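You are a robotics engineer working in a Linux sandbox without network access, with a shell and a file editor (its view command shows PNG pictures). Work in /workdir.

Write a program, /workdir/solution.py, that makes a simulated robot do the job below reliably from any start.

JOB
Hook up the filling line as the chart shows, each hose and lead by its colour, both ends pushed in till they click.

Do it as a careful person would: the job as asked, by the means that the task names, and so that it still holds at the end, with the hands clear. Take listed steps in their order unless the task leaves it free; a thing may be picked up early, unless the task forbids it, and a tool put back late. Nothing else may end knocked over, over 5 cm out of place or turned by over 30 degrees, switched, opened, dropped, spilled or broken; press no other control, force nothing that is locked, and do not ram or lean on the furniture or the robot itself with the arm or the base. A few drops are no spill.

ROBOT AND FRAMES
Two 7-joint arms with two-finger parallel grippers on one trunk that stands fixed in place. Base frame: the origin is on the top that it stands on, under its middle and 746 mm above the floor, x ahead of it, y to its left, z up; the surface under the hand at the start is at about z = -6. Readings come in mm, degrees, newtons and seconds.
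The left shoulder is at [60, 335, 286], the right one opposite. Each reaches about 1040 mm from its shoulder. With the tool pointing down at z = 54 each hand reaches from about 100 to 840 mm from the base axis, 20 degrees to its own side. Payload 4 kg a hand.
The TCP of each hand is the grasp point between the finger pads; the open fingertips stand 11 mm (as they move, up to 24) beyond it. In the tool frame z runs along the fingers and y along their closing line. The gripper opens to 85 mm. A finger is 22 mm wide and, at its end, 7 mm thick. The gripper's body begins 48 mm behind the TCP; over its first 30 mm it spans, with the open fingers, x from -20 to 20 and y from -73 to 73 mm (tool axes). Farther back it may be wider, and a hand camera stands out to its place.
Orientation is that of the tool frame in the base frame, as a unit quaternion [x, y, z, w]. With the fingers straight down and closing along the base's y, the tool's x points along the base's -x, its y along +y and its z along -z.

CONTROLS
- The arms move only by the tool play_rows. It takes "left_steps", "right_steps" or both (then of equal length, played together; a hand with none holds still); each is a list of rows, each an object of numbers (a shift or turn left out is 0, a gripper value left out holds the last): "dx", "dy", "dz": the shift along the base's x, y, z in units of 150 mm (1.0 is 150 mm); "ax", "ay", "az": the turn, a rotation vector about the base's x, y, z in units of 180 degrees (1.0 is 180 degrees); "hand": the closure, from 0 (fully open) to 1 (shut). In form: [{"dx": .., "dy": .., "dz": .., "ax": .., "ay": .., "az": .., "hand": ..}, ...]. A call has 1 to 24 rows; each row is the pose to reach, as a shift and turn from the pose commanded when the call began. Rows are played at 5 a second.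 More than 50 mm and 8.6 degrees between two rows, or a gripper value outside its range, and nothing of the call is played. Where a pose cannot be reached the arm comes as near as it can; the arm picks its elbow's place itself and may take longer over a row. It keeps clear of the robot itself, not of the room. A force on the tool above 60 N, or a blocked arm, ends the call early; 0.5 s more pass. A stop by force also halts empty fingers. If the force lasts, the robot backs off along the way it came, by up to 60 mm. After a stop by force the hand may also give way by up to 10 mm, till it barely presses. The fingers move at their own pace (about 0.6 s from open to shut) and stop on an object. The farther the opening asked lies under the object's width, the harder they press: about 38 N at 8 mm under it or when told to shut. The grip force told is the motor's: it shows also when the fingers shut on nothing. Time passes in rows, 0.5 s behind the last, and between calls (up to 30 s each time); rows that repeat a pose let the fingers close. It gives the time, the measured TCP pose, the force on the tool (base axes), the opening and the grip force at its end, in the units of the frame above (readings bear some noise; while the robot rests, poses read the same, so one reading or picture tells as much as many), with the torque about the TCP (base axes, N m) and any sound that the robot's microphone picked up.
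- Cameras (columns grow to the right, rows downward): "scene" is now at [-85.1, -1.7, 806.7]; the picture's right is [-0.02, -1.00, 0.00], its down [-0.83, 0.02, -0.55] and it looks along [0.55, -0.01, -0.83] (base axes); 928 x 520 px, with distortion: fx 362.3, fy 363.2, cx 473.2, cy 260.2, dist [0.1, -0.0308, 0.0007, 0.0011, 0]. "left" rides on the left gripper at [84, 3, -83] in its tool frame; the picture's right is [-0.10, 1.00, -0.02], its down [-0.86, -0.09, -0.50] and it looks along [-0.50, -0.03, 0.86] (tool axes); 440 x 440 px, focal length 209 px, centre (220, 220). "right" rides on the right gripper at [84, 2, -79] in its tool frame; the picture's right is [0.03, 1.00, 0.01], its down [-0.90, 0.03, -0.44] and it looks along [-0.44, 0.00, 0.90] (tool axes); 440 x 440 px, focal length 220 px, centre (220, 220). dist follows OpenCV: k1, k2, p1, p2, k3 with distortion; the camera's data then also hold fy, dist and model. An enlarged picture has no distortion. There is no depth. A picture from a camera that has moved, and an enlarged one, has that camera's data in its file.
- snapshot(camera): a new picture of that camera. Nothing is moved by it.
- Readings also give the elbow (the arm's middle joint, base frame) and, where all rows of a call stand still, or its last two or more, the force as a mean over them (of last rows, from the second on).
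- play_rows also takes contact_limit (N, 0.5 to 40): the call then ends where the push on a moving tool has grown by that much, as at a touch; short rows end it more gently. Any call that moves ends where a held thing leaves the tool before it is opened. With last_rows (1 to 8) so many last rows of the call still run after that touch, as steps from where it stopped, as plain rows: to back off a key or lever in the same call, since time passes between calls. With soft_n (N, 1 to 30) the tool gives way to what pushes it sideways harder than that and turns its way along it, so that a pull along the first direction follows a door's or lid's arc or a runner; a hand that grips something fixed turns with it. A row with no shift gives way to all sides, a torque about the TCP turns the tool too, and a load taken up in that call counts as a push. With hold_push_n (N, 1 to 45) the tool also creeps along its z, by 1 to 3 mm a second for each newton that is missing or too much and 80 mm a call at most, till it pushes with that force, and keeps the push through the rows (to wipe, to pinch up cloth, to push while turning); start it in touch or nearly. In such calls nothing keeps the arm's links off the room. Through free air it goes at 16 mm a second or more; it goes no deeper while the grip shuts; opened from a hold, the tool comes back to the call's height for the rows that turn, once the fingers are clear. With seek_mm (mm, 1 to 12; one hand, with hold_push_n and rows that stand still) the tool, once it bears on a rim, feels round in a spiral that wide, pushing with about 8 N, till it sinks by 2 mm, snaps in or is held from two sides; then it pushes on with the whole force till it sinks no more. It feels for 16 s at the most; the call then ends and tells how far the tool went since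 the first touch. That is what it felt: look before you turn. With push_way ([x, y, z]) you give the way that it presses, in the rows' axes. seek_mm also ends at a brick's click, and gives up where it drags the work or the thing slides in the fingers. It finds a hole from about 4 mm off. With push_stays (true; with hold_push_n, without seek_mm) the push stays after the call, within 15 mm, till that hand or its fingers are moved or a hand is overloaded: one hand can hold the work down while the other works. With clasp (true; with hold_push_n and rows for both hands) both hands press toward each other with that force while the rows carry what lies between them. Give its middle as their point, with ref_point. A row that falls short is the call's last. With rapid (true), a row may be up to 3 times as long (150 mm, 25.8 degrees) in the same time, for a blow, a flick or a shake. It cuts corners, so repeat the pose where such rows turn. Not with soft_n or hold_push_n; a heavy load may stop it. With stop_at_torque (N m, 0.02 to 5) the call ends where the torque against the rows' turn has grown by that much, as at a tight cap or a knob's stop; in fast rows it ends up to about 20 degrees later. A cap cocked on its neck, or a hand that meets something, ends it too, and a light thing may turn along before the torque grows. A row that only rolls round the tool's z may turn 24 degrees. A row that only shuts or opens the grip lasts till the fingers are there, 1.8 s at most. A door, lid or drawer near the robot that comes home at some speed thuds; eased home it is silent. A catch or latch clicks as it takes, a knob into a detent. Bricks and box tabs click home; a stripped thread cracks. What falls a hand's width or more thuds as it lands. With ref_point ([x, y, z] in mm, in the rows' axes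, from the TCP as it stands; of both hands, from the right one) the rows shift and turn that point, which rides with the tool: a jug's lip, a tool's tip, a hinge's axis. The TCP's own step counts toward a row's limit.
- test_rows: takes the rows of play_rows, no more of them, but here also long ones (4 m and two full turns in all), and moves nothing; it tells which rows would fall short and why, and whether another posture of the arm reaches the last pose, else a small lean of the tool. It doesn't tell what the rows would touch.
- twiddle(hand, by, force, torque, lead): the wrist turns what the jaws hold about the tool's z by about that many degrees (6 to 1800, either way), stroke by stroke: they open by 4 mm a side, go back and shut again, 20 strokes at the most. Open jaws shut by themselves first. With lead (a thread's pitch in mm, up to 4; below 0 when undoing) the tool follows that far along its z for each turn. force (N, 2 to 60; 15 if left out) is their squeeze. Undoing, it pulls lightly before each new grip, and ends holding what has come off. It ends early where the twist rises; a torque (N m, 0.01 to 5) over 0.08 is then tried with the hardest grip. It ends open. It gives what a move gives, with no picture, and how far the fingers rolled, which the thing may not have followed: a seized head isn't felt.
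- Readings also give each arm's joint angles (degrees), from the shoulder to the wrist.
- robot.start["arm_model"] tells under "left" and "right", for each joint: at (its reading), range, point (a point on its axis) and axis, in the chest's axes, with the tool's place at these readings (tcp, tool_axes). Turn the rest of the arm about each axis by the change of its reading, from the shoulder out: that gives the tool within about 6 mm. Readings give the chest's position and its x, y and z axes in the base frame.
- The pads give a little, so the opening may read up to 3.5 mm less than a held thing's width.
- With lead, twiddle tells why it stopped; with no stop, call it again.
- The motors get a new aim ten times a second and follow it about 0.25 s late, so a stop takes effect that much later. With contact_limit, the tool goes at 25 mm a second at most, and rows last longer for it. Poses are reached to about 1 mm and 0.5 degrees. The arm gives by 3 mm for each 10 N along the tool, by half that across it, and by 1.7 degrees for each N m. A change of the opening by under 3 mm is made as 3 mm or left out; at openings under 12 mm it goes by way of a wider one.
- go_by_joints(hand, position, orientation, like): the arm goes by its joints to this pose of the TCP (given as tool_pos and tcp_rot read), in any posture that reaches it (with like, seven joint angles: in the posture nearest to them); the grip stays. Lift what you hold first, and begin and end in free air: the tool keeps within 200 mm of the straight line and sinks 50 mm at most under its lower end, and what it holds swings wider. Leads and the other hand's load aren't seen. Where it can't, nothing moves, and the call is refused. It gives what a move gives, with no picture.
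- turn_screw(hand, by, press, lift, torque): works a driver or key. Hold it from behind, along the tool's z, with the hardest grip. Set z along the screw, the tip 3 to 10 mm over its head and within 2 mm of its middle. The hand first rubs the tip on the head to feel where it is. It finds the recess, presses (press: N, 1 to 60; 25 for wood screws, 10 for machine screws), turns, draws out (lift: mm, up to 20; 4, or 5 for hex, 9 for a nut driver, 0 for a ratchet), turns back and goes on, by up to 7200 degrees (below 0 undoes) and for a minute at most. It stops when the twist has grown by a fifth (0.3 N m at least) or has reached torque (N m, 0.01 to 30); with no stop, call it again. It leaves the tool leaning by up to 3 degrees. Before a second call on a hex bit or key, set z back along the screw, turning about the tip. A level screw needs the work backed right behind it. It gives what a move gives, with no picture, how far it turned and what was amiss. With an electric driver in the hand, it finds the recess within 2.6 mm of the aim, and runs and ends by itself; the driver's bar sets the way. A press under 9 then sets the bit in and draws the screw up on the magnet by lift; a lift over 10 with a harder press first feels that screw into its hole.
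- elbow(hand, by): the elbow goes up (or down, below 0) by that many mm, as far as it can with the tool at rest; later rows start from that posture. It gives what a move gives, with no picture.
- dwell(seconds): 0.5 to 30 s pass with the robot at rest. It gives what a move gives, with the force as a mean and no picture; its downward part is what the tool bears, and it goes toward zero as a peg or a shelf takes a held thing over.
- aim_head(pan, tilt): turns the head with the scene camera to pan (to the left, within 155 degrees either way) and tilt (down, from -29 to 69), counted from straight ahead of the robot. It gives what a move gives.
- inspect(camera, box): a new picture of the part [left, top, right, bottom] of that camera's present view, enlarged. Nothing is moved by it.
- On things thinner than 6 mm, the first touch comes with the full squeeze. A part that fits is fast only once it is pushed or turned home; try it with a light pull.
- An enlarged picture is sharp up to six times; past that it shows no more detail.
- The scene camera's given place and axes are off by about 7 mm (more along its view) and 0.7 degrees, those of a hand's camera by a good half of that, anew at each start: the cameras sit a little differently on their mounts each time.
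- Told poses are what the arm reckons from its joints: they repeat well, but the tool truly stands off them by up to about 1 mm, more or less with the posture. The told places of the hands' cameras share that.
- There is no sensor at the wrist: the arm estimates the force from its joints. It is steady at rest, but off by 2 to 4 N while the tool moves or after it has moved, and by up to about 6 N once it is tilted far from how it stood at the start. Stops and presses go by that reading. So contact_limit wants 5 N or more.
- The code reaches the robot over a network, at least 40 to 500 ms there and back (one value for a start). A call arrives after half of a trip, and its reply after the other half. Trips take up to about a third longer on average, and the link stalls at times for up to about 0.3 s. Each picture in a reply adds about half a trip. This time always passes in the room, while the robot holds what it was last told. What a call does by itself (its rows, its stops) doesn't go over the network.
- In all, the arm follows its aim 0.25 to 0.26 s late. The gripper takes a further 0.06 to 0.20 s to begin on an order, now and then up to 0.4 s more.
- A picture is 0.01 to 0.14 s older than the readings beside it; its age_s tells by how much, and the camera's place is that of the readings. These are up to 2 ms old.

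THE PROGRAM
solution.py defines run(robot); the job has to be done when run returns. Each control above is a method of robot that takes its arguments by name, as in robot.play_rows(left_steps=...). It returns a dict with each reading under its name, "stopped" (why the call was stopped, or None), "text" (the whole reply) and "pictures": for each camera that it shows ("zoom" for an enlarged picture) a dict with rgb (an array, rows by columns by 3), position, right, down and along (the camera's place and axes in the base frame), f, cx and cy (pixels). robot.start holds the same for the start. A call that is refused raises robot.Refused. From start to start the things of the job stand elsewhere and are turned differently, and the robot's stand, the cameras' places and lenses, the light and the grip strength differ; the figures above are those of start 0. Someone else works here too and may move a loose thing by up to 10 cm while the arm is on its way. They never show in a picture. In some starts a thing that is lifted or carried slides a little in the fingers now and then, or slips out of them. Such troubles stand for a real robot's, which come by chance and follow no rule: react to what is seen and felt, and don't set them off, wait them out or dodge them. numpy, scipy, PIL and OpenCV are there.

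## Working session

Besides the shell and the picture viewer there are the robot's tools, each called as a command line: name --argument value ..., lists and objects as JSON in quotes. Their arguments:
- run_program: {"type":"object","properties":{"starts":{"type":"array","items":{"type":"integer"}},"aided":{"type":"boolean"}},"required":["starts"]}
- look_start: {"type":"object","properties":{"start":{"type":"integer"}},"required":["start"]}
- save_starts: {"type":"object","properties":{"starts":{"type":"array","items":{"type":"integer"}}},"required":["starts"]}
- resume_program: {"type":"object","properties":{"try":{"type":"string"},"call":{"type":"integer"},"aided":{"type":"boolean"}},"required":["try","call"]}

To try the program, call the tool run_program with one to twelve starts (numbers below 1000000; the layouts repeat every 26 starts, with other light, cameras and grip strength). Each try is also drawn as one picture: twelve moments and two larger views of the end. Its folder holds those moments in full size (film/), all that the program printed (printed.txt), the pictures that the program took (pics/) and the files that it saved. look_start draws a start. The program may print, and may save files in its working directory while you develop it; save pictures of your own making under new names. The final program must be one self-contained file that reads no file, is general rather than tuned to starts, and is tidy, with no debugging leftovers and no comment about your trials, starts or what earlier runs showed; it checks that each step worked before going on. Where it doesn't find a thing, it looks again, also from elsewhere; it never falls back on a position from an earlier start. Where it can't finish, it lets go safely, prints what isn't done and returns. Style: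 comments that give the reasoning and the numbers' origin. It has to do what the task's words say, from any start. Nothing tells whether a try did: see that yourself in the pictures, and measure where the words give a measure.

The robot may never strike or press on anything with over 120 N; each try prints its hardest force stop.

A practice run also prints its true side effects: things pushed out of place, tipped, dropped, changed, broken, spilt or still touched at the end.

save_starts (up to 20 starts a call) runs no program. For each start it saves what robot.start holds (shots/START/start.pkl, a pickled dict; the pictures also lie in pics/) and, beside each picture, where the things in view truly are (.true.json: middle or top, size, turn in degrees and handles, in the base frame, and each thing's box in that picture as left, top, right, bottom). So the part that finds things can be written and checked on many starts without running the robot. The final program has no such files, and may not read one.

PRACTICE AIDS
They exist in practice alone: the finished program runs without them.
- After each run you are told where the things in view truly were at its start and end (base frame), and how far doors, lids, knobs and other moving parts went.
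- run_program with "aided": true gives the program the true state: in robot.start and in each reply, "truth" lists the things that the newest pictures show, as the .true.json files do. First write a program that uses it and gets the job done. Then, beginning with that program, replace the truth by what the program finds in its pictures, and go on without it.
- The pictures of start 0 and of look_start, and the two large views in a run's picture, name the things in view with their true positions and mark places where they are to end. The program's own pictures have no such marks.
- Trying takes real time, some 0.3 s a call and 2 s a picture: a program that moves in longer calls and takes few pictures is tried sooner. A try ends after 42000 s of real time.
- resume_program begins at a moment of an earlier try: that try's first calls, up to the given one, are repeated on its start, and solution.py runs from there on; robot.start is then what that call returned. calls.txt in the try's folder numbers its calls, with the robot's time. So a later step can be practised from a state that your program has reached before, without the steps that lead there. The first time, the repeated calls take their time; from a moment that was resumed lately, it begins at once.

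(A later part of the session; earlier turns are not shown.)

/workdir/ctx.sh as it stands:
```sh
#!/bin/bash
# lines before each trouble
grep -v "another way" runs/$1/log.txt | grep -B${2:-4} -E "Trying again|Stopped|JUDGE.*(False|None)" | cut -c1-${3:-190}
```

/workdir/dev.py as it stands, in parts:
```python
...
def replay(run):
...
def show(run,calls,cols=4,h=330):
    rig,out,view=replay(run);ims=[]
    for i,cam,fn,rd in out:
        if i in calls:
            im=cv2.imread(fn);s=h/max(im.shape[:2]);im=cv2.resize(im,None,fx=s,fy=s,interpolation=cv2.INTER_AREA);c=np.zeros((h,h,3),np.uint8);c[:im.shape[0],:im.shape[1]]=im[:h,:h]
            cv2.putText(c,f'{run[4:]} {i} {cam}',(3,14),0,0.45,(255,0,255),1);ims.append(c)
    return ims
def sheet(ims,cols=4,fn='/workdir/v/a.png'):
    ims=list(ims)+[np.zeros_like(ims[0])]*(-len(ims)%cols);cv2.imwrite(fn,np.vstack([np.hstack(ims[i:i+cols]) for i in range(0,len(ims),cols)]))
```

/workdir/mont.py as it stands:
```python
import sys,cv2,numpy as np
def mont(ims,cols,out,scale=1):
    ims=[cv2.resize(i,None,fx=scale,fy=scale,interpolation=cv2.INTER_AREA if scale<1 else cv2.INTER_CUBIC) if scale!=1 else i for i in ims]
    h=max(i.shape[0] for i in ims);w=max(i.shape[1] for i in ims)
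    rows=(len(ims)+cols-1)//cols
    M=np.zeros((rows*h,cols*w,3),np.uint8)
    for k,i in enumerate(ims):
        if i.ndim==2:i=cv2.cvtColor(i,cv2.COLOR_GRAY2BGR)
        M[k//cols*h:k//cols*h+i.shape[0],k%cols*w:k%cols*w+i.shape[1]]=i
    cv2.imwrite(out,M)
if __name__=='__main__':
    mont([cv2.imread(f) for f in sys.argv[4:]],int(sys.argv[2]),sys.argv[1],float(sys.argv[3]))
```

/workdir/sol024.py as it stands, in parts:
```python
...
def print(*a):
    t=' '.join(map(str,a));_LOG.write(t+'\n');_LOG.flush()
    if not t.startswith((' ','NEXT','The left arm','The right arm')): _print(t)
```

run_program --starts '[26,27,30,31,36,38,39,40,41,50]'

```text
start 26: the program ran to its end; ended at 845 s after 539 calls; force stops 0; side effects: none; picture: runs/025_start26/film.png
truly, at the start (base frame, mm): red hose middle [627.0, -101.0, -1.0]; red coupler middle [745.0, -89.0, 2.0], turned 101.0 degrees; red coupler middle [507.0, -100.0, 2.0], turned -93.0 degrees; yellow hose middle [769.0, 14.0, -1.0]; yellow coupler middle [884.0, 20.0, 2.0], turned -85.0 degrees; yellow coupler middle [654.0, 9.0, 2.0], turned 91.0 degrees; blue hose middle [735.0, 45.0, 1.0]; blue coupler middle [903.0, 67.0, 2.0], turned -71.0 degrees; blue coupler middle [574.0, 111.0, 2.0], turned 49.0 degrees; green hose middle [315.0, 116.0, -2.0]; green coupler middle [484.0, 58.0, 2.0], turned -115.0 degrees; green coupler middle [140.0, 158.0, 2.0], turned 77.0 degrees; white lead middle [387.0, 29.0, -3.0]; white plug middle [567.0, 60.0, 1.0], turned 129.0 degrees; white plug middle [202.0, 3.0, 1.0], turned -66.0 degrees; black lead middle [416.0, -95.0, -3.0]
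truly, at the end (base frame, mm): red hose middle [765.0, -55.0, 32.0]; red coupler middle [827.0, -115.0, 40.0], turned 4.0 degrees; red coupler middle [727.0, -120.0, 40.0], turned 163.0 degrees; yellow hose middle [645.0, -60.0, 37.0]; yellow coupler middle [677.0, -123.0, 41.0], turned 173.0 degrees; yellow coupler middle [607.0, -127.0, 40.0], turned -177.0 degrees; blue hose middle [447.0, -54.0, 27.0]; blue coupler middle [562.0, -130.0, 40.0], turned -179.0 degrees; blue coupler middle [353.0, -141.0, 40.0], turned 10.0 degrees; green hose middle [413.0, -56.0, 31.0]; green coupler middle [517.0, -132.0, 40.0], turned -171.0 degrees; green coupler middle [308.0, -144.0, 40.0], turned -173.0 degrees; white lead middle [344.0, -56.0, 18.0]; white plug middle [468.0, -135.0, 40.0], turned -178.0 degrees; white plug middle [238.0, -149.0, 40.0], turned 17.0 degrees; black lead middle [282.0, -59.0, 15.0]
All twelve ends are home as the chart shows.

start 27: the program ran to its end; ended at 862 s after 520 calls; force stops 0; side effects: none; picture: runs/025_start27/film.png
truly, at the start (base frame, mm): red hose middle [303.0, 121.0, 0.0]; red coupler middle [258.0, 232.0, 4.0], turned -161.0 degrees; red coupler middle [362.0, 18.0, 4.0], turned 37.0 degrees; yellow hose middle [287.0, 128.0, 3.0]; yellow coupler middle [349.0, 225.0, 4.0], turned 149.0 degrees; yellow coupler middle [232.0, 27.0, 4.0], turned -29.0 degrees; blue hose middle [139.0, 83.0, 0.0]; blue coupler middle [161.0, 262.0, 4.0], turned 167.0 degrees; blue coupler middle [117.0, -96.0, 4.0], turned -6.0 degrees; green hose middle [216.0, -384.0, 0.0]; green coupler middle [201.0, -204.0, 4.0], turned -172.0 degrees; green coupler middle [206.0, -562.0, 4.0], turned 172.0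 degrees; white lead middle [311.0, -321.0, -2.0]; white plug middle [324.0, -132.0, 2.0], turned -17.0 degrees; white plug middle [378.0, -496.0, 2.0], turned -147.0 degrees; black lead middle [277.0, -324.0, -2.0]
truly, at the end (base frame, mm): red hose middle [354.0, 140.0, 36.0]; red coupler middle [419.0, 195.0, 41.0], turned 90.0 degrees; red coupler middle [418.0, 95.0, 41.0], turned 90.0 degrees; yellow hose middle [353.0, 17.0, 37.0]; yellow coupler middle [417.0, 45.0, 41.0], turned 89.0 degrees; yellow coupler middle [417.0, -25.0, 41.0], turned 91.0 degrees; blue hose middle [333.0, -180.0, 33.0]; blue coupler middle [416.0, -70.0, 42.0], turned -104.0 degrees; blue coupler middle [414.0, -280.0, 41.0], turned -156.0 degrees; green hose middle [333.0, -214.0, 29.0]; green coupler middle [415.0, -115.0, 41.0], turned -26.0 degrees; green coupler middle [414.0, -325.0, 42.0], turned 83.0 degrees; white lead middle [329.0, -284.0, 19.0]; white plug middle [416.0, -165.0, 41.0], turned -89.0 degrees; white plug middle [414.0, -395.0, 41.0], turned -94.0 degrees; black lead middle [324.0, -336.0, 19.0]
All twelve ends are home as the chart shows.

start 30: the program ran to its end; ended at 773 s after 507 calls; force stops 0; side effects: none; picture: runs/025_start30/film.png
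truly, at the start (base frame, mm): red hose middle [728.0, 4.0, -4.0]; red coupler middle [828.0, 69.0, 0.0], turned 123.0 degrees; red coupler middle [632.0, -65.0, 0.0], turned -60.0 degrees; yellow hose middle [822.0, 94.0, -4.0]; yellow coupler middle [937.0, 101.0, 0.0], turned -90.0 degrees; yellow coupler middle [709.0, 74.0, 0.0], turned -71.0 degrees; blue hose middle [755.0, 238.0, -4.0]; blue coupler middle [924.0, 233.0, 0.0], turned -114.0 degrees; blue coupler middle [633.0, 137.0, 0.0], turned 156.0 degrees; green hose middle [170.0, -18.0, -4.0]; green coupler middle [339.0, 40.0, 0.0], turned 102.0 degrees; green coupler middle [6.0, -91.0, 0.0], turned 114.0 degrees; white lead middle [363.0, -25.0, -6.0]; white plug middle [555.0, -24.0, -2.0], turned -97.0 degrees; white plug middle [194.0, -99.0, -2.0], turned 133.0 degrees; black lead middle [278.0, 114.0, -6.0]
truly, at the end (base frame, mm): red hose middle [766.0, -11.0, 35.0]; red coupler middle [829.0, -69.0, 38.0], turned 13.0 degrees; red coupler middle [730.0, -80.0, 37.0], turned 7.0 degrees; yellow hose middle [645.0, -25.0, 32.0]; yellow coupler middle [680.0, -85.0, 38.0], turned -174.0 degrees; yellow coupler middle [610.0, -93.0, 38.0], turned 138.0 degrees; blue hose middle [446.0, -28.0, 29.0]; blue coupler middle [566.0, -98.0, 38.0], turned 180.0 degrees; blue coupler middle [357.0, -120.0, 37.0], turned -176.0 degrees; green hose middle [413.0, -32.0, 22.0]; green coupler middle [521.0, -102.0, 37.0], turned -170.0 degrees; green coupler middle [312.0, -125.0, 37.0], turned -175.0 degrees; white lead middle [342.0, -36.0, 16.0]; white plug middle [471.0, -109.0, 37.0], turned -174.0 degrees; white plug middle [243.0, -133.0, 37.0], turned -176.0 degrees; black lead middle [293.0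, -36.0, 21.0]
Trying again, since the fingers did not get beside the red plug.
All twelve ends are home as the chart shows.

start 31: the program ran to its end; ended at 751 s after 491 calls; force stops 0; side effects: none; picture: runs/025_start31/film.png
truly, at the start (base frame, mm): red hose middle [442.0, 214.0, 0.0]; red coupler middle [514.0, 310.0, 3.0], turned 139.0 degrees; red coupler middle [381.0, 111.0, 3.0], turned -30.0 degrees; yellow hose middle [299.0, 149.0, 4.0]; yellow coupler middle [363.0, 242.0, 3.0], turned -51.0 degrees; yellow coupler middle [252.0, 44.0, 3.0], turned 169.0 degrees; blue hose middle [294.0, 167.0, -1.0]; blue coupler middle [247.0, 341.0, 3.0], turned 18.0 degrees; blue coupler middle [343.0, -6.0, 3.0], turned 16.0 degrees; green hose middle [196.0, -286.0, -1.0]; green coupler middle [195.0, -107.0, 3.0], turned 176.0 degrees; green coupler middle [231.0, -462.0, 3.0], turned -161.0 degrees; white lead middle [437.0, -243.0, -2.0]; white plug middle [412.0, -53.0, 2.0], turned 2.0 degrees; white plug middle [411.0, -435.0, 2.0], turned 157.0 degrees; black lead middle [347.0, -289.0, -2.0]
truly, at the end (base frame, mm): red hose middle [436.0, 146.0, 36.0]; red coupler middle [505.0, 195.0, 41.0], turned -176.0 degrees; red coupler middle [496.0, 95.0, 41.0], turned -92.0 degrees; yellow hose middle [424.0, 24.0, 37.0]; yellow coupler middle [491.0, 46.0, 41.0], turned -97.0 degrees; yellow coupler middle [484.0, -24.0, 41.0], turned -95.0 degrees; blue hose middle [388.0, -171.0, 32.0]; blue coupler middle [480.0, -69.0, 41.0], turned -102.0 degrees; blue coupler middle [460.0, -278.0, 41.0], turned 106.0 degrees; green hose middle [385.0, -205.0, 29.0]; green coupler middle [476.0, -114.0, 41.0], turned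 66.0 degrees; green coupler middle [455.0, -323.0, 41.0], turned -94.0 degrees; white lead middle [375.0, -279.0, 19.0]; white plug middle [471.0, -163.0, 41.0], turned -87.0 degrees; white plug middle [450.0, -393.0, 41.0], turned -103.0 degrees; black lead middle [366.0, -324.0, 20.0]
All twelve ends are home as the chart shows.

start 36: the program ran to its end; ended at 956 s after 629 calls; force stops 0; side effects: none; picture: runs/025_start36/film.png
truly, at the start (base frame, mm): red hose middle [864.0, -134.0, 0.0]; red coupler middle [979.0, -159.0, 3.0], turned 83.0 degrees; red coupler middle [753.0, -87.0, 3.0], turned -119.0 degrees; yellow hose middle [673.0, 127.0, 0.0]; yellow coupler middle [788.0, 125.0, 3.0], turned 90.0 degrees; yellow coupler middle [558.0, 131.0, 3.0], turned -92.0 degrees; blue hose middle [840.0, 61.0, -1.0]; blue coupler middle [983.0, -41.0, 3.0], turned -139.0 degrees; blue coupler middle [671.0, 91.0, 3.0], turned 96.0 degrees; green hose middle [293.0, 78.0, -1.0]; green coupler middle [460.0, 72.0, 3.0], turned 111.0 degrees; green coupler middle [178.0, 189.0, 3.0], turned -156.0 degrees; white lead middle [484.0, -63.0, -2.0]; white plug middle [659.0, -100.0, 2.0], turned -134.0 degrees; white plug middle [315.0, -141.0, 2.0], turned 127.0 degrees; black lead middle [361.0, -57.0, -2.0]
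truly, at the end (base frame, mm): red hose middle [808.0, -118.0, 30.0]; red coupler middle [862.0, -182.0, 41.0], turned 0.0 degrees; red coupler middle [762.0, -180.0, 41.0], turned 178.0 degrees; yellow hose middle [685.0, -114.0, 37.0]; yellow coupler middle [712.0, -179.0, 41.0], turned 1.0 degrees; yellow coupler middle [642.0, -177.0, 41.0], turned -176.0 degrees; blue hose middle [489.0, -92.0, 28.0]; blue coupler middle [597.0, -176.0, 41.0], turned 177.0 degrees; blue coupler middle [387.0, -171.0, 41.0], turned 168.0 degrees; green hose middle [453.0, -91.0, 32.0]; green coupler middle [552.0, -175.0, 41.0], turned -2.0 degrees; green coupler middle [342.0, -171.0, 41.0], turned -3.0 degrees; white lead middle [383.0, -86.0, 20.0]; white plug middle [502.0, -174.0, 41.0], turned 179.0 degrees; white plug middle [272.0, -170.0, 41.0], turned 177.0 degrees; black lead middle [333.0, -81.0, 19.0]
Trying again, since the red plug is not where it was seen.
Trying again, since the red plug is not where it was seen.
Trying again, since the red plug is not where it was seen.
Trying again, since the red plug is not where it was seen.
Trying again, since the red plug is not where it was seen.
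Trying again, since the red plug is not where it was seen.
Trying again, since the red plug is not where it was seen.
All twelve ends are home as the chart shows.

start 38: the program ran to its end; ended at 943 s after 527 calls; force stops 0; side effects: none; picture: runs/025_start38/film.png
truly, at the start (base frame, mm): red hose middle [382.0, 65.0, -2.0]; red coupler middle [322.0, 167.0, 1.0], turned -149.0 degrees; red coupler middle [418.0, -49.0, 1.0], turned 11.0 degrees; yellow hose middle [347.0, 104.0, 2.0]; yellow coupler middle [356.0, 218.0, 1.0], turned 178.0 degrees; yellow coupler middle [351.0, -11.0, 1.0], turned 1.0 degrees; blue hose middle [178.0, -39.0, -3.0]; blue coupler middle [215.0, 138.0, 1.0], turned -1.0 degrees; blue coupler middle [136.0, -214.0, 1.0], turned 145.0 degrees; green hose middle [303.0, -540.0, -3.0]; green coupler middle [357.0, -369.0, 1.0], turned 172.0 degrees; green coupler middle [215.0, -695.0, 1.0], turned -32.0 degrees; white lead middle [391.0, -229.0, -4.0]; white plug middle [268.0, -93.0, 0.0], turned -107.0 degrees; white plug middle [429.0, -409.0, 0.0], turned -16.0 degrees; black lead middle [276.0, -298.0, -4.0]
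truly, at the end (base frame, mm): red hose middle [415.0, 68.0, 35.0]; red coupler middle [479.0, 124.0, 39.0], turned -96.0 degrees; red coupler middle [478.0, 24.0, 39.0], turned -86.0 degrees; yellow hose middle [413.0, -56.0, 36.0]; yellow coupler middle [478.0, -26.0, 39.0], turned 89.0 degrees; yellow coupler middle [477.0, -96.0, 39.0], turned 89.0 degrees; blue hose middle [392.0, -250.0, 28.0]; blue coupler middle [476.0, -141.0, 39.0], turned 90.0 degrees; blue coupler middle [473.0, -351.0, 39.0], turned 90.0 degrees; green hose middle [393.0, -284.0, 22.0]; green coupler middle [475.0, -186.0, 39.0], turned 59.0 degrees; green coupler middle [472.0, -396.0, 39.0], turned 90.0 degrees; white lead middle [389.0, -344.0, 23.0]; white plug middle [475.0, -236.0, 39.0], turned 89.0 degrees; white plug middle [472.0, -466.0, 39.0], turned 86.0 degrees; black lead middle [381.0, -407.0, 21.0]
Trying again, since the white plug is not where it was seen.
Trying again, since the white plug is not where it was seen.
All twelve ends are home as the chart shows.

start 39: the program ran to its end; ended at 909 s after 511 calls; force stops 0; side effects: none; picture: runs/025_start39/film.png
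truly, at the start (base frame, mm): red hose middle [423.0, 78.0, -5.0]; red coupler middle [447.0, 195.0, -1.0], turned -6.0 degrees; red coupler middle [390.0, -38.0, -1.0], turned -18.0 degrees; yellow hose middle [396.0, 198.0, -5.0]; yellow coupler middle [448.0, 301.0, -1.0], turned 153.0 degrees; yellow coupler middle [345.0, 95.0, -1.0], turned -25.0 degrees; blue hose middle [180.0, 107.0, -5.0]; blue coupler middle [202.0, 281.0, -1.0], turned -21.0 degrees; blue coupler middle [237.0, -53.0, -1.0], turned -145.0 degrees; green hose middle [154.0, -352.0, -5.0]; green coupler middle [194.0, -176.0, -1.0], turned -2.0 degrees; white lead middle [372.0, -339.0, -6.0]; white plug middle [364.0, -148.0, -2.0], turned -175.0 degrees; white plug middle [404.0, -522.0, -3.0], turned 27.0 degrees; black lead middle [337.0, -401.0, -4.0]; black plug middle [398.0, -205.0, -2.0], turned -20.0 degrees
truly, at the end (base frame, mm): red hose middle [426.0, 120.0, 32.0]; red coupler middle [492.0, 174.0, 37.0], turned 88.0 degrees; red coupler middle [489.0, 73.0, 37.0], turned 84.0 degrees; yellow hose middle [422.0, -3.0, 32.0]; yellow coupler middle [487.0, 24.0, 37.0], turned 84.0 degrees; yellow coupler middle [485.0, -46.0, 37.0], turned -93.0 degrees; blue hose middle [400.0, -200.0, 21.0]; blue coupler middle [484.0, -92.0, 36.0], turned 86.0 degrees; blue coupler middle [478.0, -301.0, 36.0], turned 89.0 degrees; green hose middle [398.0, -234.0, 25.0]; green coupler middle [483.0, -137.0, 36.0], turned -84.0 degrees; green coupler middle [476.0, -346.0, 36.0], turned 89.0 degrees; white lead middle [384.0, -314.0, 14.0]; white plug middle [482.0, -186.0, 37.0], turned 90.0 degrees; white plug middle [399.0, -499.0, -2.0], turned -165.0 degrees; black lead middle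 [398.0, -370.0, 13.0]
Trying again, since the white plug is not where it was seen.
Trying again, since a white plug is not to be found.
Trying again, since the white plug is not where it was seen.
Trying again, since a white plug is not to be found.
Not done: SWITCH START.

start 40: the program ran to its end; ended at 834 s after 559 calls; force stops 0; side effects: none; picture: runs/025_start40/film.png
truly, at the start (base frame, mm): red hose middle [730.0, -39.0, -4.0]; red coupler middle [849.0, -51.0, -1.0], turned 88.0 degrees; red coupler middle [613.0, -13.0, -1.0], turned -106.0 degrees; yellow hose middle [777.0, 93.0, -4.0]; yellow coupler middle [891.0, 80.0, -1.0], turned -92.0 degrees; yellow coupler middle [667.0, 122.0, -1.0], turned 74.0 degrees; blue hose middle [751.0, 201.0, -5.0]; blue coupler middle [899.0, 127.0, -1.0], turned -142.0 degrees; blue coupler middle [606.0, 148.0, -1.0], turned 137.0 degrees; green hose middle [332.0, 161.0, -5.0]; green coupler middle [482.0, 249.0, -1.0], turned 136.0 degrees; green coupler middle [165.0, 161.0, -1.0], turned -109.0 degrees; white lead middle [284.0, 47.0, -5.0]; white plug middle [466.0, -12.0, -2.0], turned -120.0 degrees; white plug middle [109.0, 11.0, -2.0], turned 127.0 degrees; black lead middle [242.0, -23.0, -6.0]
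truly, at the end (base frame, mm): red hose middle [764.0, -47.0, 32.0]; red coupler middle [821.0, -108.0, 37.0], turned 4.0 degrees; red coupler middle [722.0, -113.0, 37.0], turned -5.0 degrees; yellow hose middle [642.0, -53.0, 31.0]; yellow coupler middle [672.0, -115.0, 37.0], turned -173.0 degrees; yellow coupler middle [602.0, -119.0, 37.0], turned -178.0 degrees; blue hose middle [442.0, -45.0, 28.0]; blue coupler middle [557.0, -121.0, 37.0], turned 178.0 degrees; blue coupler middle [347.0, -132.0, 37.0], turned -179.0 degrees; green hose middle [408.0, -47.0, 24.0]; green coupler middle [512.0, -123.0, 37.0], turned -176.0 degrees; green coupler middle [302.0, -134.0, 37.0], turned 19.0 degrees; white lead middle [337.0, -47.0, 16.0]; white plug middle [462.0, -127.0, 37.0], turned -177.0 degrees; white plug middle [232.0, -137.0, 37.0], turned -179.0 degrees; black lead middle [282.0, -45.0, 15.0]
All twelve ends are home as the chart shows.

start 41: the program ran to its end; ended at 772 s after 508 calls; force stops 0; side effects: none; picture: runs/025_start41/film.png
truly, at the start (base frame, mm): red hose middle [467.0, 159.0, 0.0]; red coupler middle [465.0, 279.0, 3.0], turned 4.0 degrees; red coupler middle [454.0, 40.0, 3.0], turned 168.0 degrees; yellow hose middle [418.0, 205.0, 0.0]; yellow coupler middle [424.0, 319.0, 3.0], turned 173.0 degrees; yellow coupler middle [420.0, 91.0, 3.0], turned 1.0 degrees; blue hose middle [269.0, 187.0, -1.0]; blue coupler middle [304.0, 364.0, 3.0], turned -14.0 degrees; blue coupler middle [232.0, 11.0, 3.0], turned -5.0 degrees; green hose middle [193.0, -269.0, -1.0]; green coupler middle [193.0, -92.0, 3.0], turned -171.0 degrees; white lead middle [268.0, -120.0, -2.0]; white plug middle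 [346.0, 58.0, 2.0], turned 154.0 degrees; white plug middle [239.0, -308.0, 2.0], turned 4.0 degrees; black lead middle [285.0, -222.0, -3.0]; black plug middle [346.0, -23.0, 2.0], turned 166.0 degrees
truly, at the end (base frame, mm): red hose middle [444.0, 198.0, 36.0]; red coupler middle [512.0, 248.0, 41.0], turned 91.0 degrees; red coupler middle [503.0, 148.0, 41.0], turned -95.0 degrees; yellow hose middle [432.0, 76.0, 35.0]; yellow coupler middle [499.0, 98.0, 41.0], turned -88.0 degrees; yellow coupler middle [491.0, 29.0, 40.0], turned -105.0 degrees; blue hose middle [397.0, -119.0, 28.0]; blue coupler middle [488.0, -16.0, 41.0], turned -93.0 degrees; blue coupler middle [469.0, -225.0, 41.0], turned -124.0 degrees; green hose middle [393.0, -153.0, 32.0]; green coupler middle [484.0, -61.0, 41.0], turned 81.0 degrees; green coupler middle [465.0, -270.0, 41.0], turned -50.0 degrees; white lead middle [383.0, -223.0, 23.0]; white plug middle [480.0, -111.0, 41.0], turned -107.0 degrees; white plug middle [459.0, -340.0, 41.0], turned 85.0 degrees; black lead middle [376.0, -273.0, 17.0]
All twelve ends are home as the chart shows.

start 50: the program ran to its end; ended at 759 s after 496 calls; force stops 0; side effects: none; picture: runs/025_start50/film.png
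truly, at the start (base frame, mm): red hose middle [416.0, 100.0, -3.0]; red coupler middle [446.0, 216.0, 0.0], turned 164.0 degrees; red coupler middle [390.0, -17.0, 0.0], turned 166.0 degrees; yellow hose middle [308.0, 76.0, -3.0]; yellow coupler middle [308.0, 191.0, 0.0], turned 179.0 degrees; yellow coupler middle [322.0, -38.0, 0.0], turned -169.0 degrees; blue hose middle [225.0, 66.0, -4.0]; blue coupler middle [233.0, 245.0, 0.0], turned -12.0 degrees; blue coupler middle [258.0, -109.0, 0.0], turned -163.0 degrees; green hose middle [208.0, -293.0, -4.0]; green coupler middle [207.0, -113.0, 0.0], turned -177.0 degrees; white lead middle [395.0, -379.0, -4.0]; white plug middle [311.0, -219.0, -1.0], turned 51.0 degrees; white plug middle [455.0, -554.0, -1.0], turned -137.0 degrees; black lead middle [388.0, -349.0, -5.0]; black plug middle [463.0, -153.0, -1.0], turned -27.0 degrees
truly, at the end (base frame, mm): red hose middle [428.0, 110.0, 34.0]; red coupler middle [492.0, 167.0, 38.0], turned 95.0 degrees; red coupler middle [493.0, 67.0, 38.0], turned -84.0 degrees; yellow hose middle [430.0, -12.0, 33.0]; yellow coupler middle [494.0, 17.0, 38.0], turned -88.0 degrees; yellow coupler middle [493.0, -54.0, 38.0], turned -94.0 degrees; blue hose middle [415.0, -210.0, 25.0]; blue coupler middle [495.0, -99.0, 38.0], turned 91.0 degrees; blue coupler middle [498.0, -308.0, 38.0], turned 92.0 degrees; green hose middle [415.0, -245.0, 29.0]; green coupler middle [496.0, -143.0, 38.0], turned 89.0 degrees; green coupler middle [498.0, -353.0, 38.0], turned 91.0 degrees; white lead middle [411.0, -314.0, 17.0]; white plug middle [496.0, -193.0, 38.0], turned -89.0 degrees; white plug middle [500.0, -423.0, 38.0], turned -91.0 degrees; black lead middle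 [409.0, -366.0, 17.0]
All twelve ends are home as the chart shows.
```

```bash
cd /workdir && for s in 39 36 38 30; do echo "=== $s"; ./ctx.sh 025_start$s 4 | cut -c1-170; done; ls runs/025_start39/map* | tail -22 | xargs -n1 basename | tr '\n' ' '; cat src/g_cords.py
```

```text
=== 39
  disc [0.  0.  0.4] 0.86
  standout [0.1 0.1 0.3] h-0.1 r0.7 0.79
  JUDGE PUMP START True
NEXT white [(33, [-81.0, -689.0], 'right')] call 435
Trying again, since the white plug is not where it was seen.
Trying again, since a white plug is not to be found.
NEXT white [(48, [-81.0, -688.0], 'right')] call 465
Trying again, since the white plug is not where it was seen.
Trying again, since a white plug is not to be found.
=== 36
  lying red [ 996.6 -163.2    3.9] h-6.6 r-3.0 0.5 0.47
  lying red [1001.7 -162.1   -1.8] h6.1 r-21.2 -5.2 0.34
  lying red [ 998.8 -163.9    5. ] h-7.3 r0.6 1.6 0.4
  lying red [1007.  -160.3   -6. ] h4.8 r-27.1 -9.4 0.53
Trying again, since the red plug is not where it was seen.
--
  lying red [916.  -18.4  -1.1] h11.3 r-1.4 -4.5 0.22
  lying red [881.5  24.4  21.3] h24.5 r-5.8 17.9 0.39
  lying red [911.7 -13.5   0.6] h9.4 r-4.7 -2.8 0.31
  lying red [887.1  19.   16.8] h23.0 r-13.1 13.4 0.35
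Trying again, since the red plug is not where it was seen.
NEXT red [(30, [-203.0, 56.0], None), (20, [-27.0, -83.0], None)] call 197
Trying again, since the red plug is not where it was seen.
--
  lying red [911.2 -13.3   0.9] h8.4 r-4.1 -2.4 0.31
  lying red [879.4  26.3  22.4] h19.7 r-8.1 19.0 0.35
  lying red [916.6 -19.1  -1.9] h11.4 r-2.0 -5.3 0.27
  lying red [881.   25.5  21.9] h23.3 r-6.5 18.5 0.39
Trying again, since the red plug is not where it was seen.
NEXT red [(40, [-203.0, 56.0], None), (30, [-27.0, -83.0], None)] call 221
Trying again, since the red plug is not where it was seen.
--
  lying red [911.3 -13.1   0.9] h9.1 r-4.3 -2.5 0.29
  lying red [887.3  18.8  16.4] h25.2 r-10.9 13.0 0.33
  lying red [910.1 -12.3   3.1] h6.9 r-2.5 -0.3 0.22
  lying red [880.1  26.   22.2] h19.6 r-7.7 18.8 0.32
Trying again, since the red plug is not where it was seen.
NEXT red [(50, [-203.0, 56.0], None), (40, [-26.0, -81.0], None)] call 245
Trying again, since the red plug is not where it was seen.
=== 38
  disc [0. 0. 0.] 0.83
  standout [-0.   0.1  0.4] h0.5 r1.0 0.97
  JUDGE BATTERY POWER True
NEXT white [(34, [-233.0, -219.0], 'right'), (19, [-56.0, -559.0], 'right')] call 188
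Trying again, since the white plug is not where it was seen.
NEXT white [(33, [-233.0, -219.0], 'left'), (28, [-56.0, -559.0], 'right')] call 195
Trying again, since the white plug is not where it was seen.
=== 30
  lying red [837.7  85.8   0.5] h16.4 r0.1 0.9 0.94
  lying red [815.2  77.    0.7] h8.3 r0.6 1.1 0.95
  lying red [794.7  72.3   1.8] h5.6 r3.1 2.2 0.94
  lying red [773.6  68.1   1.7] h3.7 r3.0 2.1 0.96
Trying again, since the fingers did not get beside the red plug.
map142.jpg map145.jpg map180.jpg map183.jpg map216.jpg map219.jpg map250.jpg map253.jpg map285.jpg map293.jpg map327.jpg map330.jpg map357.jpg map362.jpg map392.jpg map395.jpg map428.jpg map437.jpg map441.jpg map459.jpg map467.jpg map471.jpg # ------------------------------------------------------------------- finding cords and plugs

# A plug's frame: origin in the middle of its body's front, x along its nose or pin. Its parts, as
# measured in pictures: the radii of body, pin and cord, and the lengths of pin and cord.
Shape = namedtuple("Shape", "body pin cord nose reach")
SHAPES = {"red": Shape(8, 4, 3.5, 12, 195), "yellow": Shape(8, 4, 3.5, 12, 190),
          "blue": Shape(8, 4, 3.5, 12, 310), "green": Shape(8, 4, 3.5, 12, 310),
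          "white": Shape(7, 1.75, 2, 14, 340), "black": Shape(7, 2.75, 2, 9.5, 340)}
BODY, TAIL = 29.0, 36.0  # from the body's front to its back, and to where the cord begins
KNEE = np.array([-TAIL - 20, 0, 0])  # a cord runs straight for about 20 mm before it bends

# path: its cord in steps of 5 mm; under: for each colour that lies over it, how far along it first does
Sighting = namedtuple("Sighting", "colour pose score path under")


class BenchMap:
    """Views laid flat on the bench in front of the devices, with each colour's share in each cell."""

    CELL, FAR, LEFT, RIGHT = 1.25, -540.0, 320.0, -980.0

    def __init__(self, rig, views, slack=2.0):
        """The views share one camera place, which may be off by slack."""
        line = self.line = rig.line
        eye = line.into(views[0].pose.pos)
        x, y = np.meshgrid(np.arange(self.FAR, 10, self.CELL), np.arange(self.RIGHT, self.LEFT, self.CELL), indexing="ij")
        grid = np.stack([x, y, np.full_like(x, 7.0)], -1)
        coarse = grid[::2, ::2]
        screened = np.min([rig.room_distance(line.out(coarse + (eye - coarse) * (z - 7) / (eye[2] - 7)))
                           for z in (0, 7, SOCKET_HEIGHT, 78)], 0) < slack
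        on_bench = cv2.resize(screened.astype(np.uint8), x.shape[::-1]) == 0
        self.shown, self.ratio = np.zeros(x.shape, bool), np.ones(grid.shape, np.float32)
        for view in views:
            rgb, shown = view.sample(line.out(grid))
            shown &= on_bench
            if shown.any():
                self.ratio[shown] = (rgb / self._bare(rgb, shown))[shown]
                self.shown |= shown
        self.share = {name: share.astype(np.float32) for name, share in tints(self.ratio).items()}
        self.cords = {name: ndimage.binary_opening(share > 0.7, np.ones((2, 2))) for name, share in self.share.items()}
        # Within 7 mm of a cord its shadow is as dark as the black lead; only the lead runs on from there.
        shaded = ndimage.distance_transform_edt(~np.any([self.cords[name] for name in COLOURS[:5]], 0)) < 7 / self.CELL
        self.cords["black"] = ndimage.binary_dilation(self.cords["black"] & ~shaded, iterations=7, mask=self.cords["black"])

    @staticmethod
    def _bare(rgb, shown):
        """The bare bench's colour at each cell, with its soft shadows: a median over 55 mm."""
        nearest = ndimage.distance_transform_edt(~shown[::3, ::3], return_distances=False, return_indices=True)
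        # What isn't shown is filled by mirroring, so that a cord along its rim doesn't spread.
        mirrored = np.clip(2 * nearest - np.indices(nearest.shape[1:]), 0, np.array(nearest.shape[1:])[:, None, None] - 1)
        small = rgb[::3, ::3][tuple(nearest)][tuple(mirrored)]
        bare = cv2.medianBlur(small.astype(np.uint8), 15).astype(np.float32)
        return np.maximum(cv2.resize(cv2.blur(bare, (5, 5)), rgb.shape[1::-1]), 8.0)

    def _at(self, layer, xy, outside=0.0):
        cells = (np.asarray(xy)[..., :2] - (self.FAR, self.RIGHT)) / self.CELL
        return ndimage.map_coordinates(layer, np.moveaxis(cells, -1, 0), output=float, order=1, cval=outside)

    def others(self, colour):
        return np.max([share for name, share in self.share.items() if name != colour], axis=0)

    def shows(self, points):
        return (self._at(self.shown, self.line.into(points)) > 0.9).all()

    def clutter(self, colour, pose, back, front, near, far):
        """The area (mm2) that cords cover in two strips, one on each side of a plug's x. The plug's
        own colour counts only behind its body."""
        across = np.arange(near, far)
        spots = lattice(np.eye(3)[:2], np.arange(back, front), np.r_[across, -across])
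        local = self.line.into(pose.out(spots))
        return sum((self._at(cord, local) * (name != colour or spots[:, 0] < -TAIL)).sum() for name, cord in self.cords.items())

    def plugs(self, colour):
        """The plugs of that colour, the surest first. A plug is a patch of the body's size that
        has its cord behind it and nothing of its colour beside or ahead of it."""
        shape = SHAPES[colour]
        gloss = cv2.getStructuringElement(cv2.MORPH_ELLIPSE, (7, 7))  # a bright streak runs along the body
        share = cv2.morphologyEx(self.share[colour], cv2.MORPH_CLOSE, gloss)
        thick = cv2.blur(share, (9, 9))
        cells = np.argwhere((thick > 0.55) & (thick > cv2.dilate(thick, np.ones((9, 9))) - 0.15))
        if not len(cells):
            return []
        middles = cells[::len(cells) // 4000 + 1] * self.CELL + (self.FAR, self.RIGHT)
        headings = np.arange(0, 360, 6.0)

        def probe(layer, along, across, outside=0.0):
            spots = np.stack(np.meshgrid(along, across, indexing="ij"), -1) @ spin("z", -headings)[:, None, :2, :2]
            return self._at(layer, middles[:, None, None, None] + spots, outside)

        cord = np.maximum(cv2.dilate(share, np.ones((7, 7))), 0.4 * ~self.shown)
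        sides = np.array([-1, 1])
        score = (probe(share, np.linspace(-11, 13, 7), 0.65 * shape.body * sides).min(-1).mean(-1)
                 - 0.6 * probe(share, (-12, -4, 4, 12), (shape.body + 4) * sides).mean((-1, -2))
                 - 0.3 * probe(share, (-22, -26), 7 * sides).mean((-1, -2))
                 - 0.6 * probe(share, (18, 22, 26, 32), (-4, 0, 4)).max(-1).mean(-1)
                 - 0.4 * (1 - probe(cord, (-30, -37, -44), [0], 0.4).mean((-1, -2))))
        found = []
        while score.max() > 0.45 and len(found) < 4:
            k, h = np.unravel_index(score.argmax(), score.shape)
            local = Pose.aimed([*middles[k], shape.body], headings[h]) @ Pose([BODY / 2, 0, 0])
            path, under, firm = self._trace(colour, local)
            if firm:
                found.append(Sighting(colour, self.line @ local, score[k, h], self.line.out(path), under))
            score[length(middles - middles[k]) < 15] = 0
        return found

    def _trace(self, colour, plug):
        """Follow the cord from a plug by a beam search. Gives its path, the colours that lie over
        it, and whether it begins as a cord should."""
        step, share, shape = 5.0, self.share[colour], SHAPES[colour]
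        gain = cv2.blur(np.maximum(cv2.dilate(share, np.ones((2, 2))), 0.45 * np.maximum(self.others(colour), ~self.shown)), (2, 2), anchor=(0, 0)) - 0.5
        paths, headings, totals = plug.out([[[-TAIL, 0, 0]]])[..., :2], np.array([plug.heading + 180]), np.zeros((1, 1))
        bends = np.arange(-36, 37, 9.0)
        for _ in range(int(shape.reach / step) - 3):
            heading = (headings[:, None] + bends).ravel()
            came = np.repeat(np.arange(len(paths)), len(bends))
            point = paths[came, -1] + step * spin("z", heading)[:, :2, 0]
            total = totals[came, -1] + self._at(gain, point, -0.05) - np.tile((bends / 60) ** 2, len(paths))
            order = np.argsort(-total)
            _, unlike = np.unique(np.round(np.c_[point / 2, heading / 15])[order], axis=0, return_index=True)
            keep = order[np.sort(unlike)[:60]]
            paths, headings = np.concatenate([paths[came[keep]], point[keep, None]], 1), heading[keep]
            totals = np.c_[totals[came[keep]], total[keep]]
        path = paths[0, :max(totals[0].argmax(), 1) + 1]
        fine = np.concatenate([np.linspace(a, b, 5, endpoint=False) for a, b in zip(path, path[1:])])
        broken = self._at(cv2.dilate(share, np.ones((2, 2))), fine) < 0.6
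        broken[:6] = False  # the ferrule
        covered = {name: broken & (self._at(self.share[name], fine) > 0.5) for name in COLOURS if name != colour}
        under = {name: int(places.argmax()) for name, places in covered.items() if places.any()}
        return np.c_[path, np.full(len(path), shape.cord)], under, totals[0, 12] > -0.7
```

```bash
cd /workdir && rm -f v/a.png && cat > t25.py <<'E'
from dev import *
rig,out,view=replay('025_start39')
print([(o[0],o[1]) for o in out if o[0]>425])
ims=show('025_start39',range(426,472),h=320)
sheet(ims[:16],4)
E
python3 t25.py
```

```text
[(427, 'scene'), (428, 'scene'), (431, 'right'), (433, 'right'), (435, 'right'), (437, 'right'), (440, 'scene'), (441, 'scene'), (443, 'right'), (445, 'right'), (447, 'right'), (449, 'right'), (451, 'right'), (453, 'right'), (455, 'right'), (458, 'scene'), (459, 'scene'), (461, 'right'), (463, 'right'), (465, 'right'), (467, 'right'), (470, 'scene'), (471, 'scene'), (474, 'right'), (476, 'right'), (478, 'right'), (480, 'right'), (482, 'right'), (484, 'right'), (486, 'right'), (488, 'right'), (490, 'right'), (492, 'right'), (494, 'right'), (496, 'right'), (498, 'right'), (500, 'right'), (502, 'right'), (504, 'right'), (506, 'right'), (508, 'right'), (511, 'scene')]
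```

View /workdir/v/a.png

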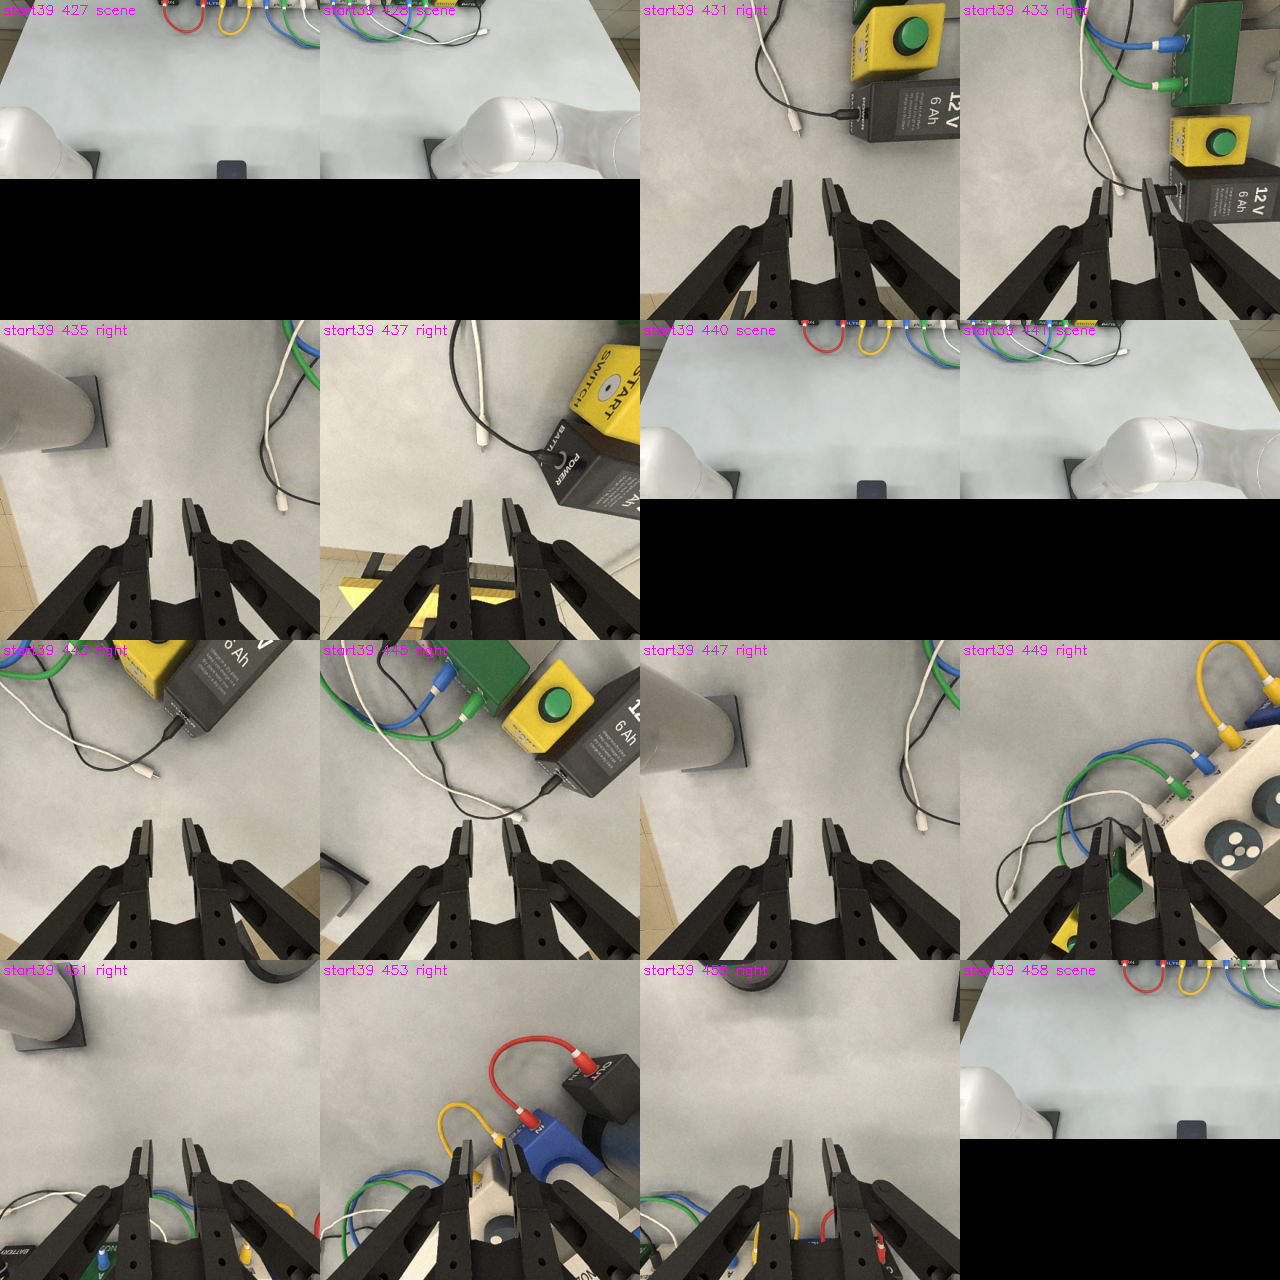

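save_starts --starts '[1014,1015,1016,1017,1018,1019,1020,1021,1022,1023,1024,1025,1026,1027,1028,1029,1030,1031,1032,1033]'

```text
shots/1014: start.pkl, pics/000_scene.true.json, pics/000_right.true.json, pics/000_left.true.json
shots/1015: start.pkl, pics/000_scene.true.json, pics/000_right.true.json, pics/000_left.true.json
shots/1016: start.pkl, pics/000_scene.true.json, pics/000_right.true.json, pics/000_left.true.json
shots/1017: start.pkl, pics/000_scene.true.json, pics/000_right.true.json, pics/000_left.true.json
shots/1018: start.pkl, pics/000_scene.true.json, pics/000_right.true.json, pics/000_left.true.json
shots/1019: start.pkl, pics/000_scene.true.json, pics/000_right.true.json, pics/000_left.true.json
shots/1020: start.pkl, pics/000_scene.true.json, pics/000_right.true.json, pics/000_left.true.json
shots/1021: start.pkl, pics/000_scene.true.json, pics/000_right.true.json, pics/000_left.true.json
shots/1022: start.pkl, pics/000_scene.true.json, pics/000_right.true.json, pics/000_left.true.json
shots/1023: start.pkl, pics/000_scene.true.json, pics/000_right.true.json, pics/000_left.true.json
shots/1024: start.pkl, pics/000_scene.true.json, pics/000_right.true.json, pics/000_left.true.json
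shots/1025: start.pkl, pics/000_scene.true.json, pics/000_right.true.json, pics/000_left.true.json
shots/1026: start.pkl, pics/000_scene.true.json, pics/000_right.true.json, pics/000_left.true.json
shots/1027: start.pkl, pics/000_scene.true.json, pics/000_right.true.json, pics/000_left.true.json
shots/1028: start.pkl, pics/000_scene.true.json, pics/000_right.true.json, pics/000_left.true.json
shots/1029: start.pkl, pics/000_scene.true.json, pics/000_right.true.json, pics/000_left.true.json
shots/1030: start.pkl, pics/000_scene.true.json, pics/000_right.true.json, pics/000_left.true.json
shots/1031: start.pkl, pics/000_scene.true.json, pics/000_right.true.json, pics/000_left.true.json
shots/1032: start.pkl, pics/000_scene.true.json, pics/000_right.true.json, pics/000_left.true.json
shots/1033: start.pkl, pics/000_scene.true.json, pics/000_right.true.json, pics/000_left.true.json
```

```bash
cd /workdir && cat devrec.py | head -60; cat t10.py | head -30; ls t*.py
```

```text
# ---- dev recorder
import pickle as _pk, time as _time
class _Rec:
    def __init__(s,r):
        s._r=r;s.start=r.start;s.Refused=r.Refused;s.log=[];s._add('start',{},r.start);s.wall={}
    def _add(s,n,a,rep):
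        d={k:v for k,v in rep.items() if k not in('pictures','text')}
        d['pictures']={c:{k:v for k,v in p.items() if k!='rgb'} for c,p in rep.get('pictures',{}).items()}
        s.log.append((n,a,d))
    def __getattr__(s,n):
        def f(**a):
            t=_time.time()
            try: rep=getattr(s._r,n)(**a)
            except s.Refused:
                l=[r for _,_,r in s.log if 'left_joint angles' in r][-1]
                print('  REFUSED',n,a.get('hand'),l['left_joint angles'],l['right_joint angles'],np.round(a.get('like',0),1).tolist());raise
            s._add(n,a,rep)
            if rep.get('stopped') or rep.get('heard') not in (None,'','snap'): print('  STOP',len(s.log)-1,str(rep.get('stopped'))[:90],rep.get('heard'))
            w=s.wall.setdefault(n,[0,0]);w[0]+=1;w[1]=round(w[1]+_time.time()-t,1)
            return rep
        return f
_inner=run
def run(robot):
    global REC
    REC=_Rec(robot);t=_time.time();np.set_printoptions(precision=2,suppress=True,linewidth=170)
    try:_inner(REC)
    except Exception:
        import traceback;print('CRASH',traceback.format_exc()[-420:]);raise SystemExit(1)
    finally:
        _pk.dump(REC.log,open('log.pkl','wb'));print(' wall',round(_time.time()-t),REC.wall)
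PUSHES=[]
def P(p): return f"{p.pos.round(1)} h{p.heading:.1f} r{p.rise:.1f}"
def save_survey(rig):
    _pk.dump(dict(line=(rig.line.pos,rig.line.heading),mounts={a.name:(a.mount_error.pos,a.mount_error.rot) for a in rig.arms.values()}),open('survey.pkl','wb'))
def save_map(m,found):
    im=np.clip(m.ratio*120,0,255).astype(np.uint8)[...,::-1].copy();im[~m.shown]//=2
    Q=lambda p:tuple(np.round(((m.line.into(p)[:2]-(m.FAR,m.RIGHT))/m.CELL)[::-1]).astype(int).tolist())
    for s in found: cv2.arrowedLine(im,Q(s.pose.out([-29,0,0])),Q(s.pose.out([25,0,0])),(255,0,255),1,tipLength=0.2);cv2.circle(im,Q(s.path[-1]),2,(255,255,0),-1)
    cv2.imwrite('map%03d.jpg'%(len(REC.log)-1),im[::-1,::-1])
def describe(move,rig):
    cost,move=move.cost,move.hold
    z=move.grip.rot[:,2];e=rig.line.inverse()@move.way[-1]@move.grip;h=rig.line.inverse()@move.handle
    return "at %s h%.0f lean %.0f roll %.0f endroll %.0f open %.0f slide %.0f cost %.1f to %s"%(h.pos.round(),h.heading,np.degrees(np.arcsin(z[0])),np.degrees(np.arcsin(move.grip.rot[2,1])),np.degrees(np.arcsin(e.rot[2,1])),move.opening,move.slide,cost,rig.line.into(move.way[-4 if len(move.way)>4 else -1].pos)[:2].round())
def final_picture(job):
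    _pk.dump(PUSHES,open('pushes.pkl','wb'))
    cv2.imwrite('final.png',job.rig.look('scene',job.rig.line.out([(20,60,60),(20,-720,60),(-200,60,0),(-200,-720,0)])).rgb[:,:,::-1])
_print=print
_LOG=open('log.txt','w')
def print(*a):
    t=' '.join(map(str,a));_LOG.write(t+'\n');_LOG.flush()
    if not t.startswith((' ','NEXT','The left arm','The right arm')): _print(t)
from dev import *
for r in sorted(glob.glob('runs/01[34]_*')):
    r=os.path.basename(r);rig,out,view=replay(r);L=rig.line
    L0=find_line(view(0));mid=np.array([0,-350,40.]);e=rig.head.pose.pos
    a=L0.out(mid);b=L.out(mid);a=e+(a-e)*(b[2]-e[2])/(a[2]-e[2]);sh=b-a
    vs=[view(2),view(3)]
    for v in vs: v.pose=v.pose.shifted(sh)
    m=BenchMap(rig,vs,4);J=Job.__new__(Job);J.rig=rig;J.arms=list(rig.arms.values());J.survey=Survey(rig);J.wiring={'red':[0,1],'yellow':[2,3],'blue':[4,8],'green':[5,9],'white':[6,10],'black':[7,11]};J.loose=[];J.visited=[];J.take_in(m)
    txt=[];t=time.time()
    for s in J.loose:
        if s.score<.6: continue
        mv=J.hookup_move(m,s)
        if mv: txt.append(f"{s.colour[:3]}{mv.arm.name[0].upper()}{mv.cost:.0f}"+(f"s{mv.hold.slide}" if mv.hold.slide else ""))
        else:
            tw=plan_tow(rig,m,s,*J.destination(s),None,[],None)
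            txt.append(f"[{s.colour[:3]}{J.destination(s)[0]} {L.into(s.pose.pos)[:2].round()} {len(landings(m,s.colour,s.pose,8,False))} tow{tw and tw.hold.radius}]")
    print(r[9:],round(time.time()-t),' '.join(txt),flush=True)
t1.py
t10.py
t11.py
t12.py
t13.py
t14.py
t15.py
t16.py
t17.py
t18.py
t19.py
t2.py
t20.py
t21.py
t22.py
t23.py
t24.py
t25.py
t3.py
t4.py
t5.py
t6.py
t7.py
t8.py
t9.py
tc.py
tp.py
tq.py
tr.py
tr2.py
tr3.py
ts.py
```

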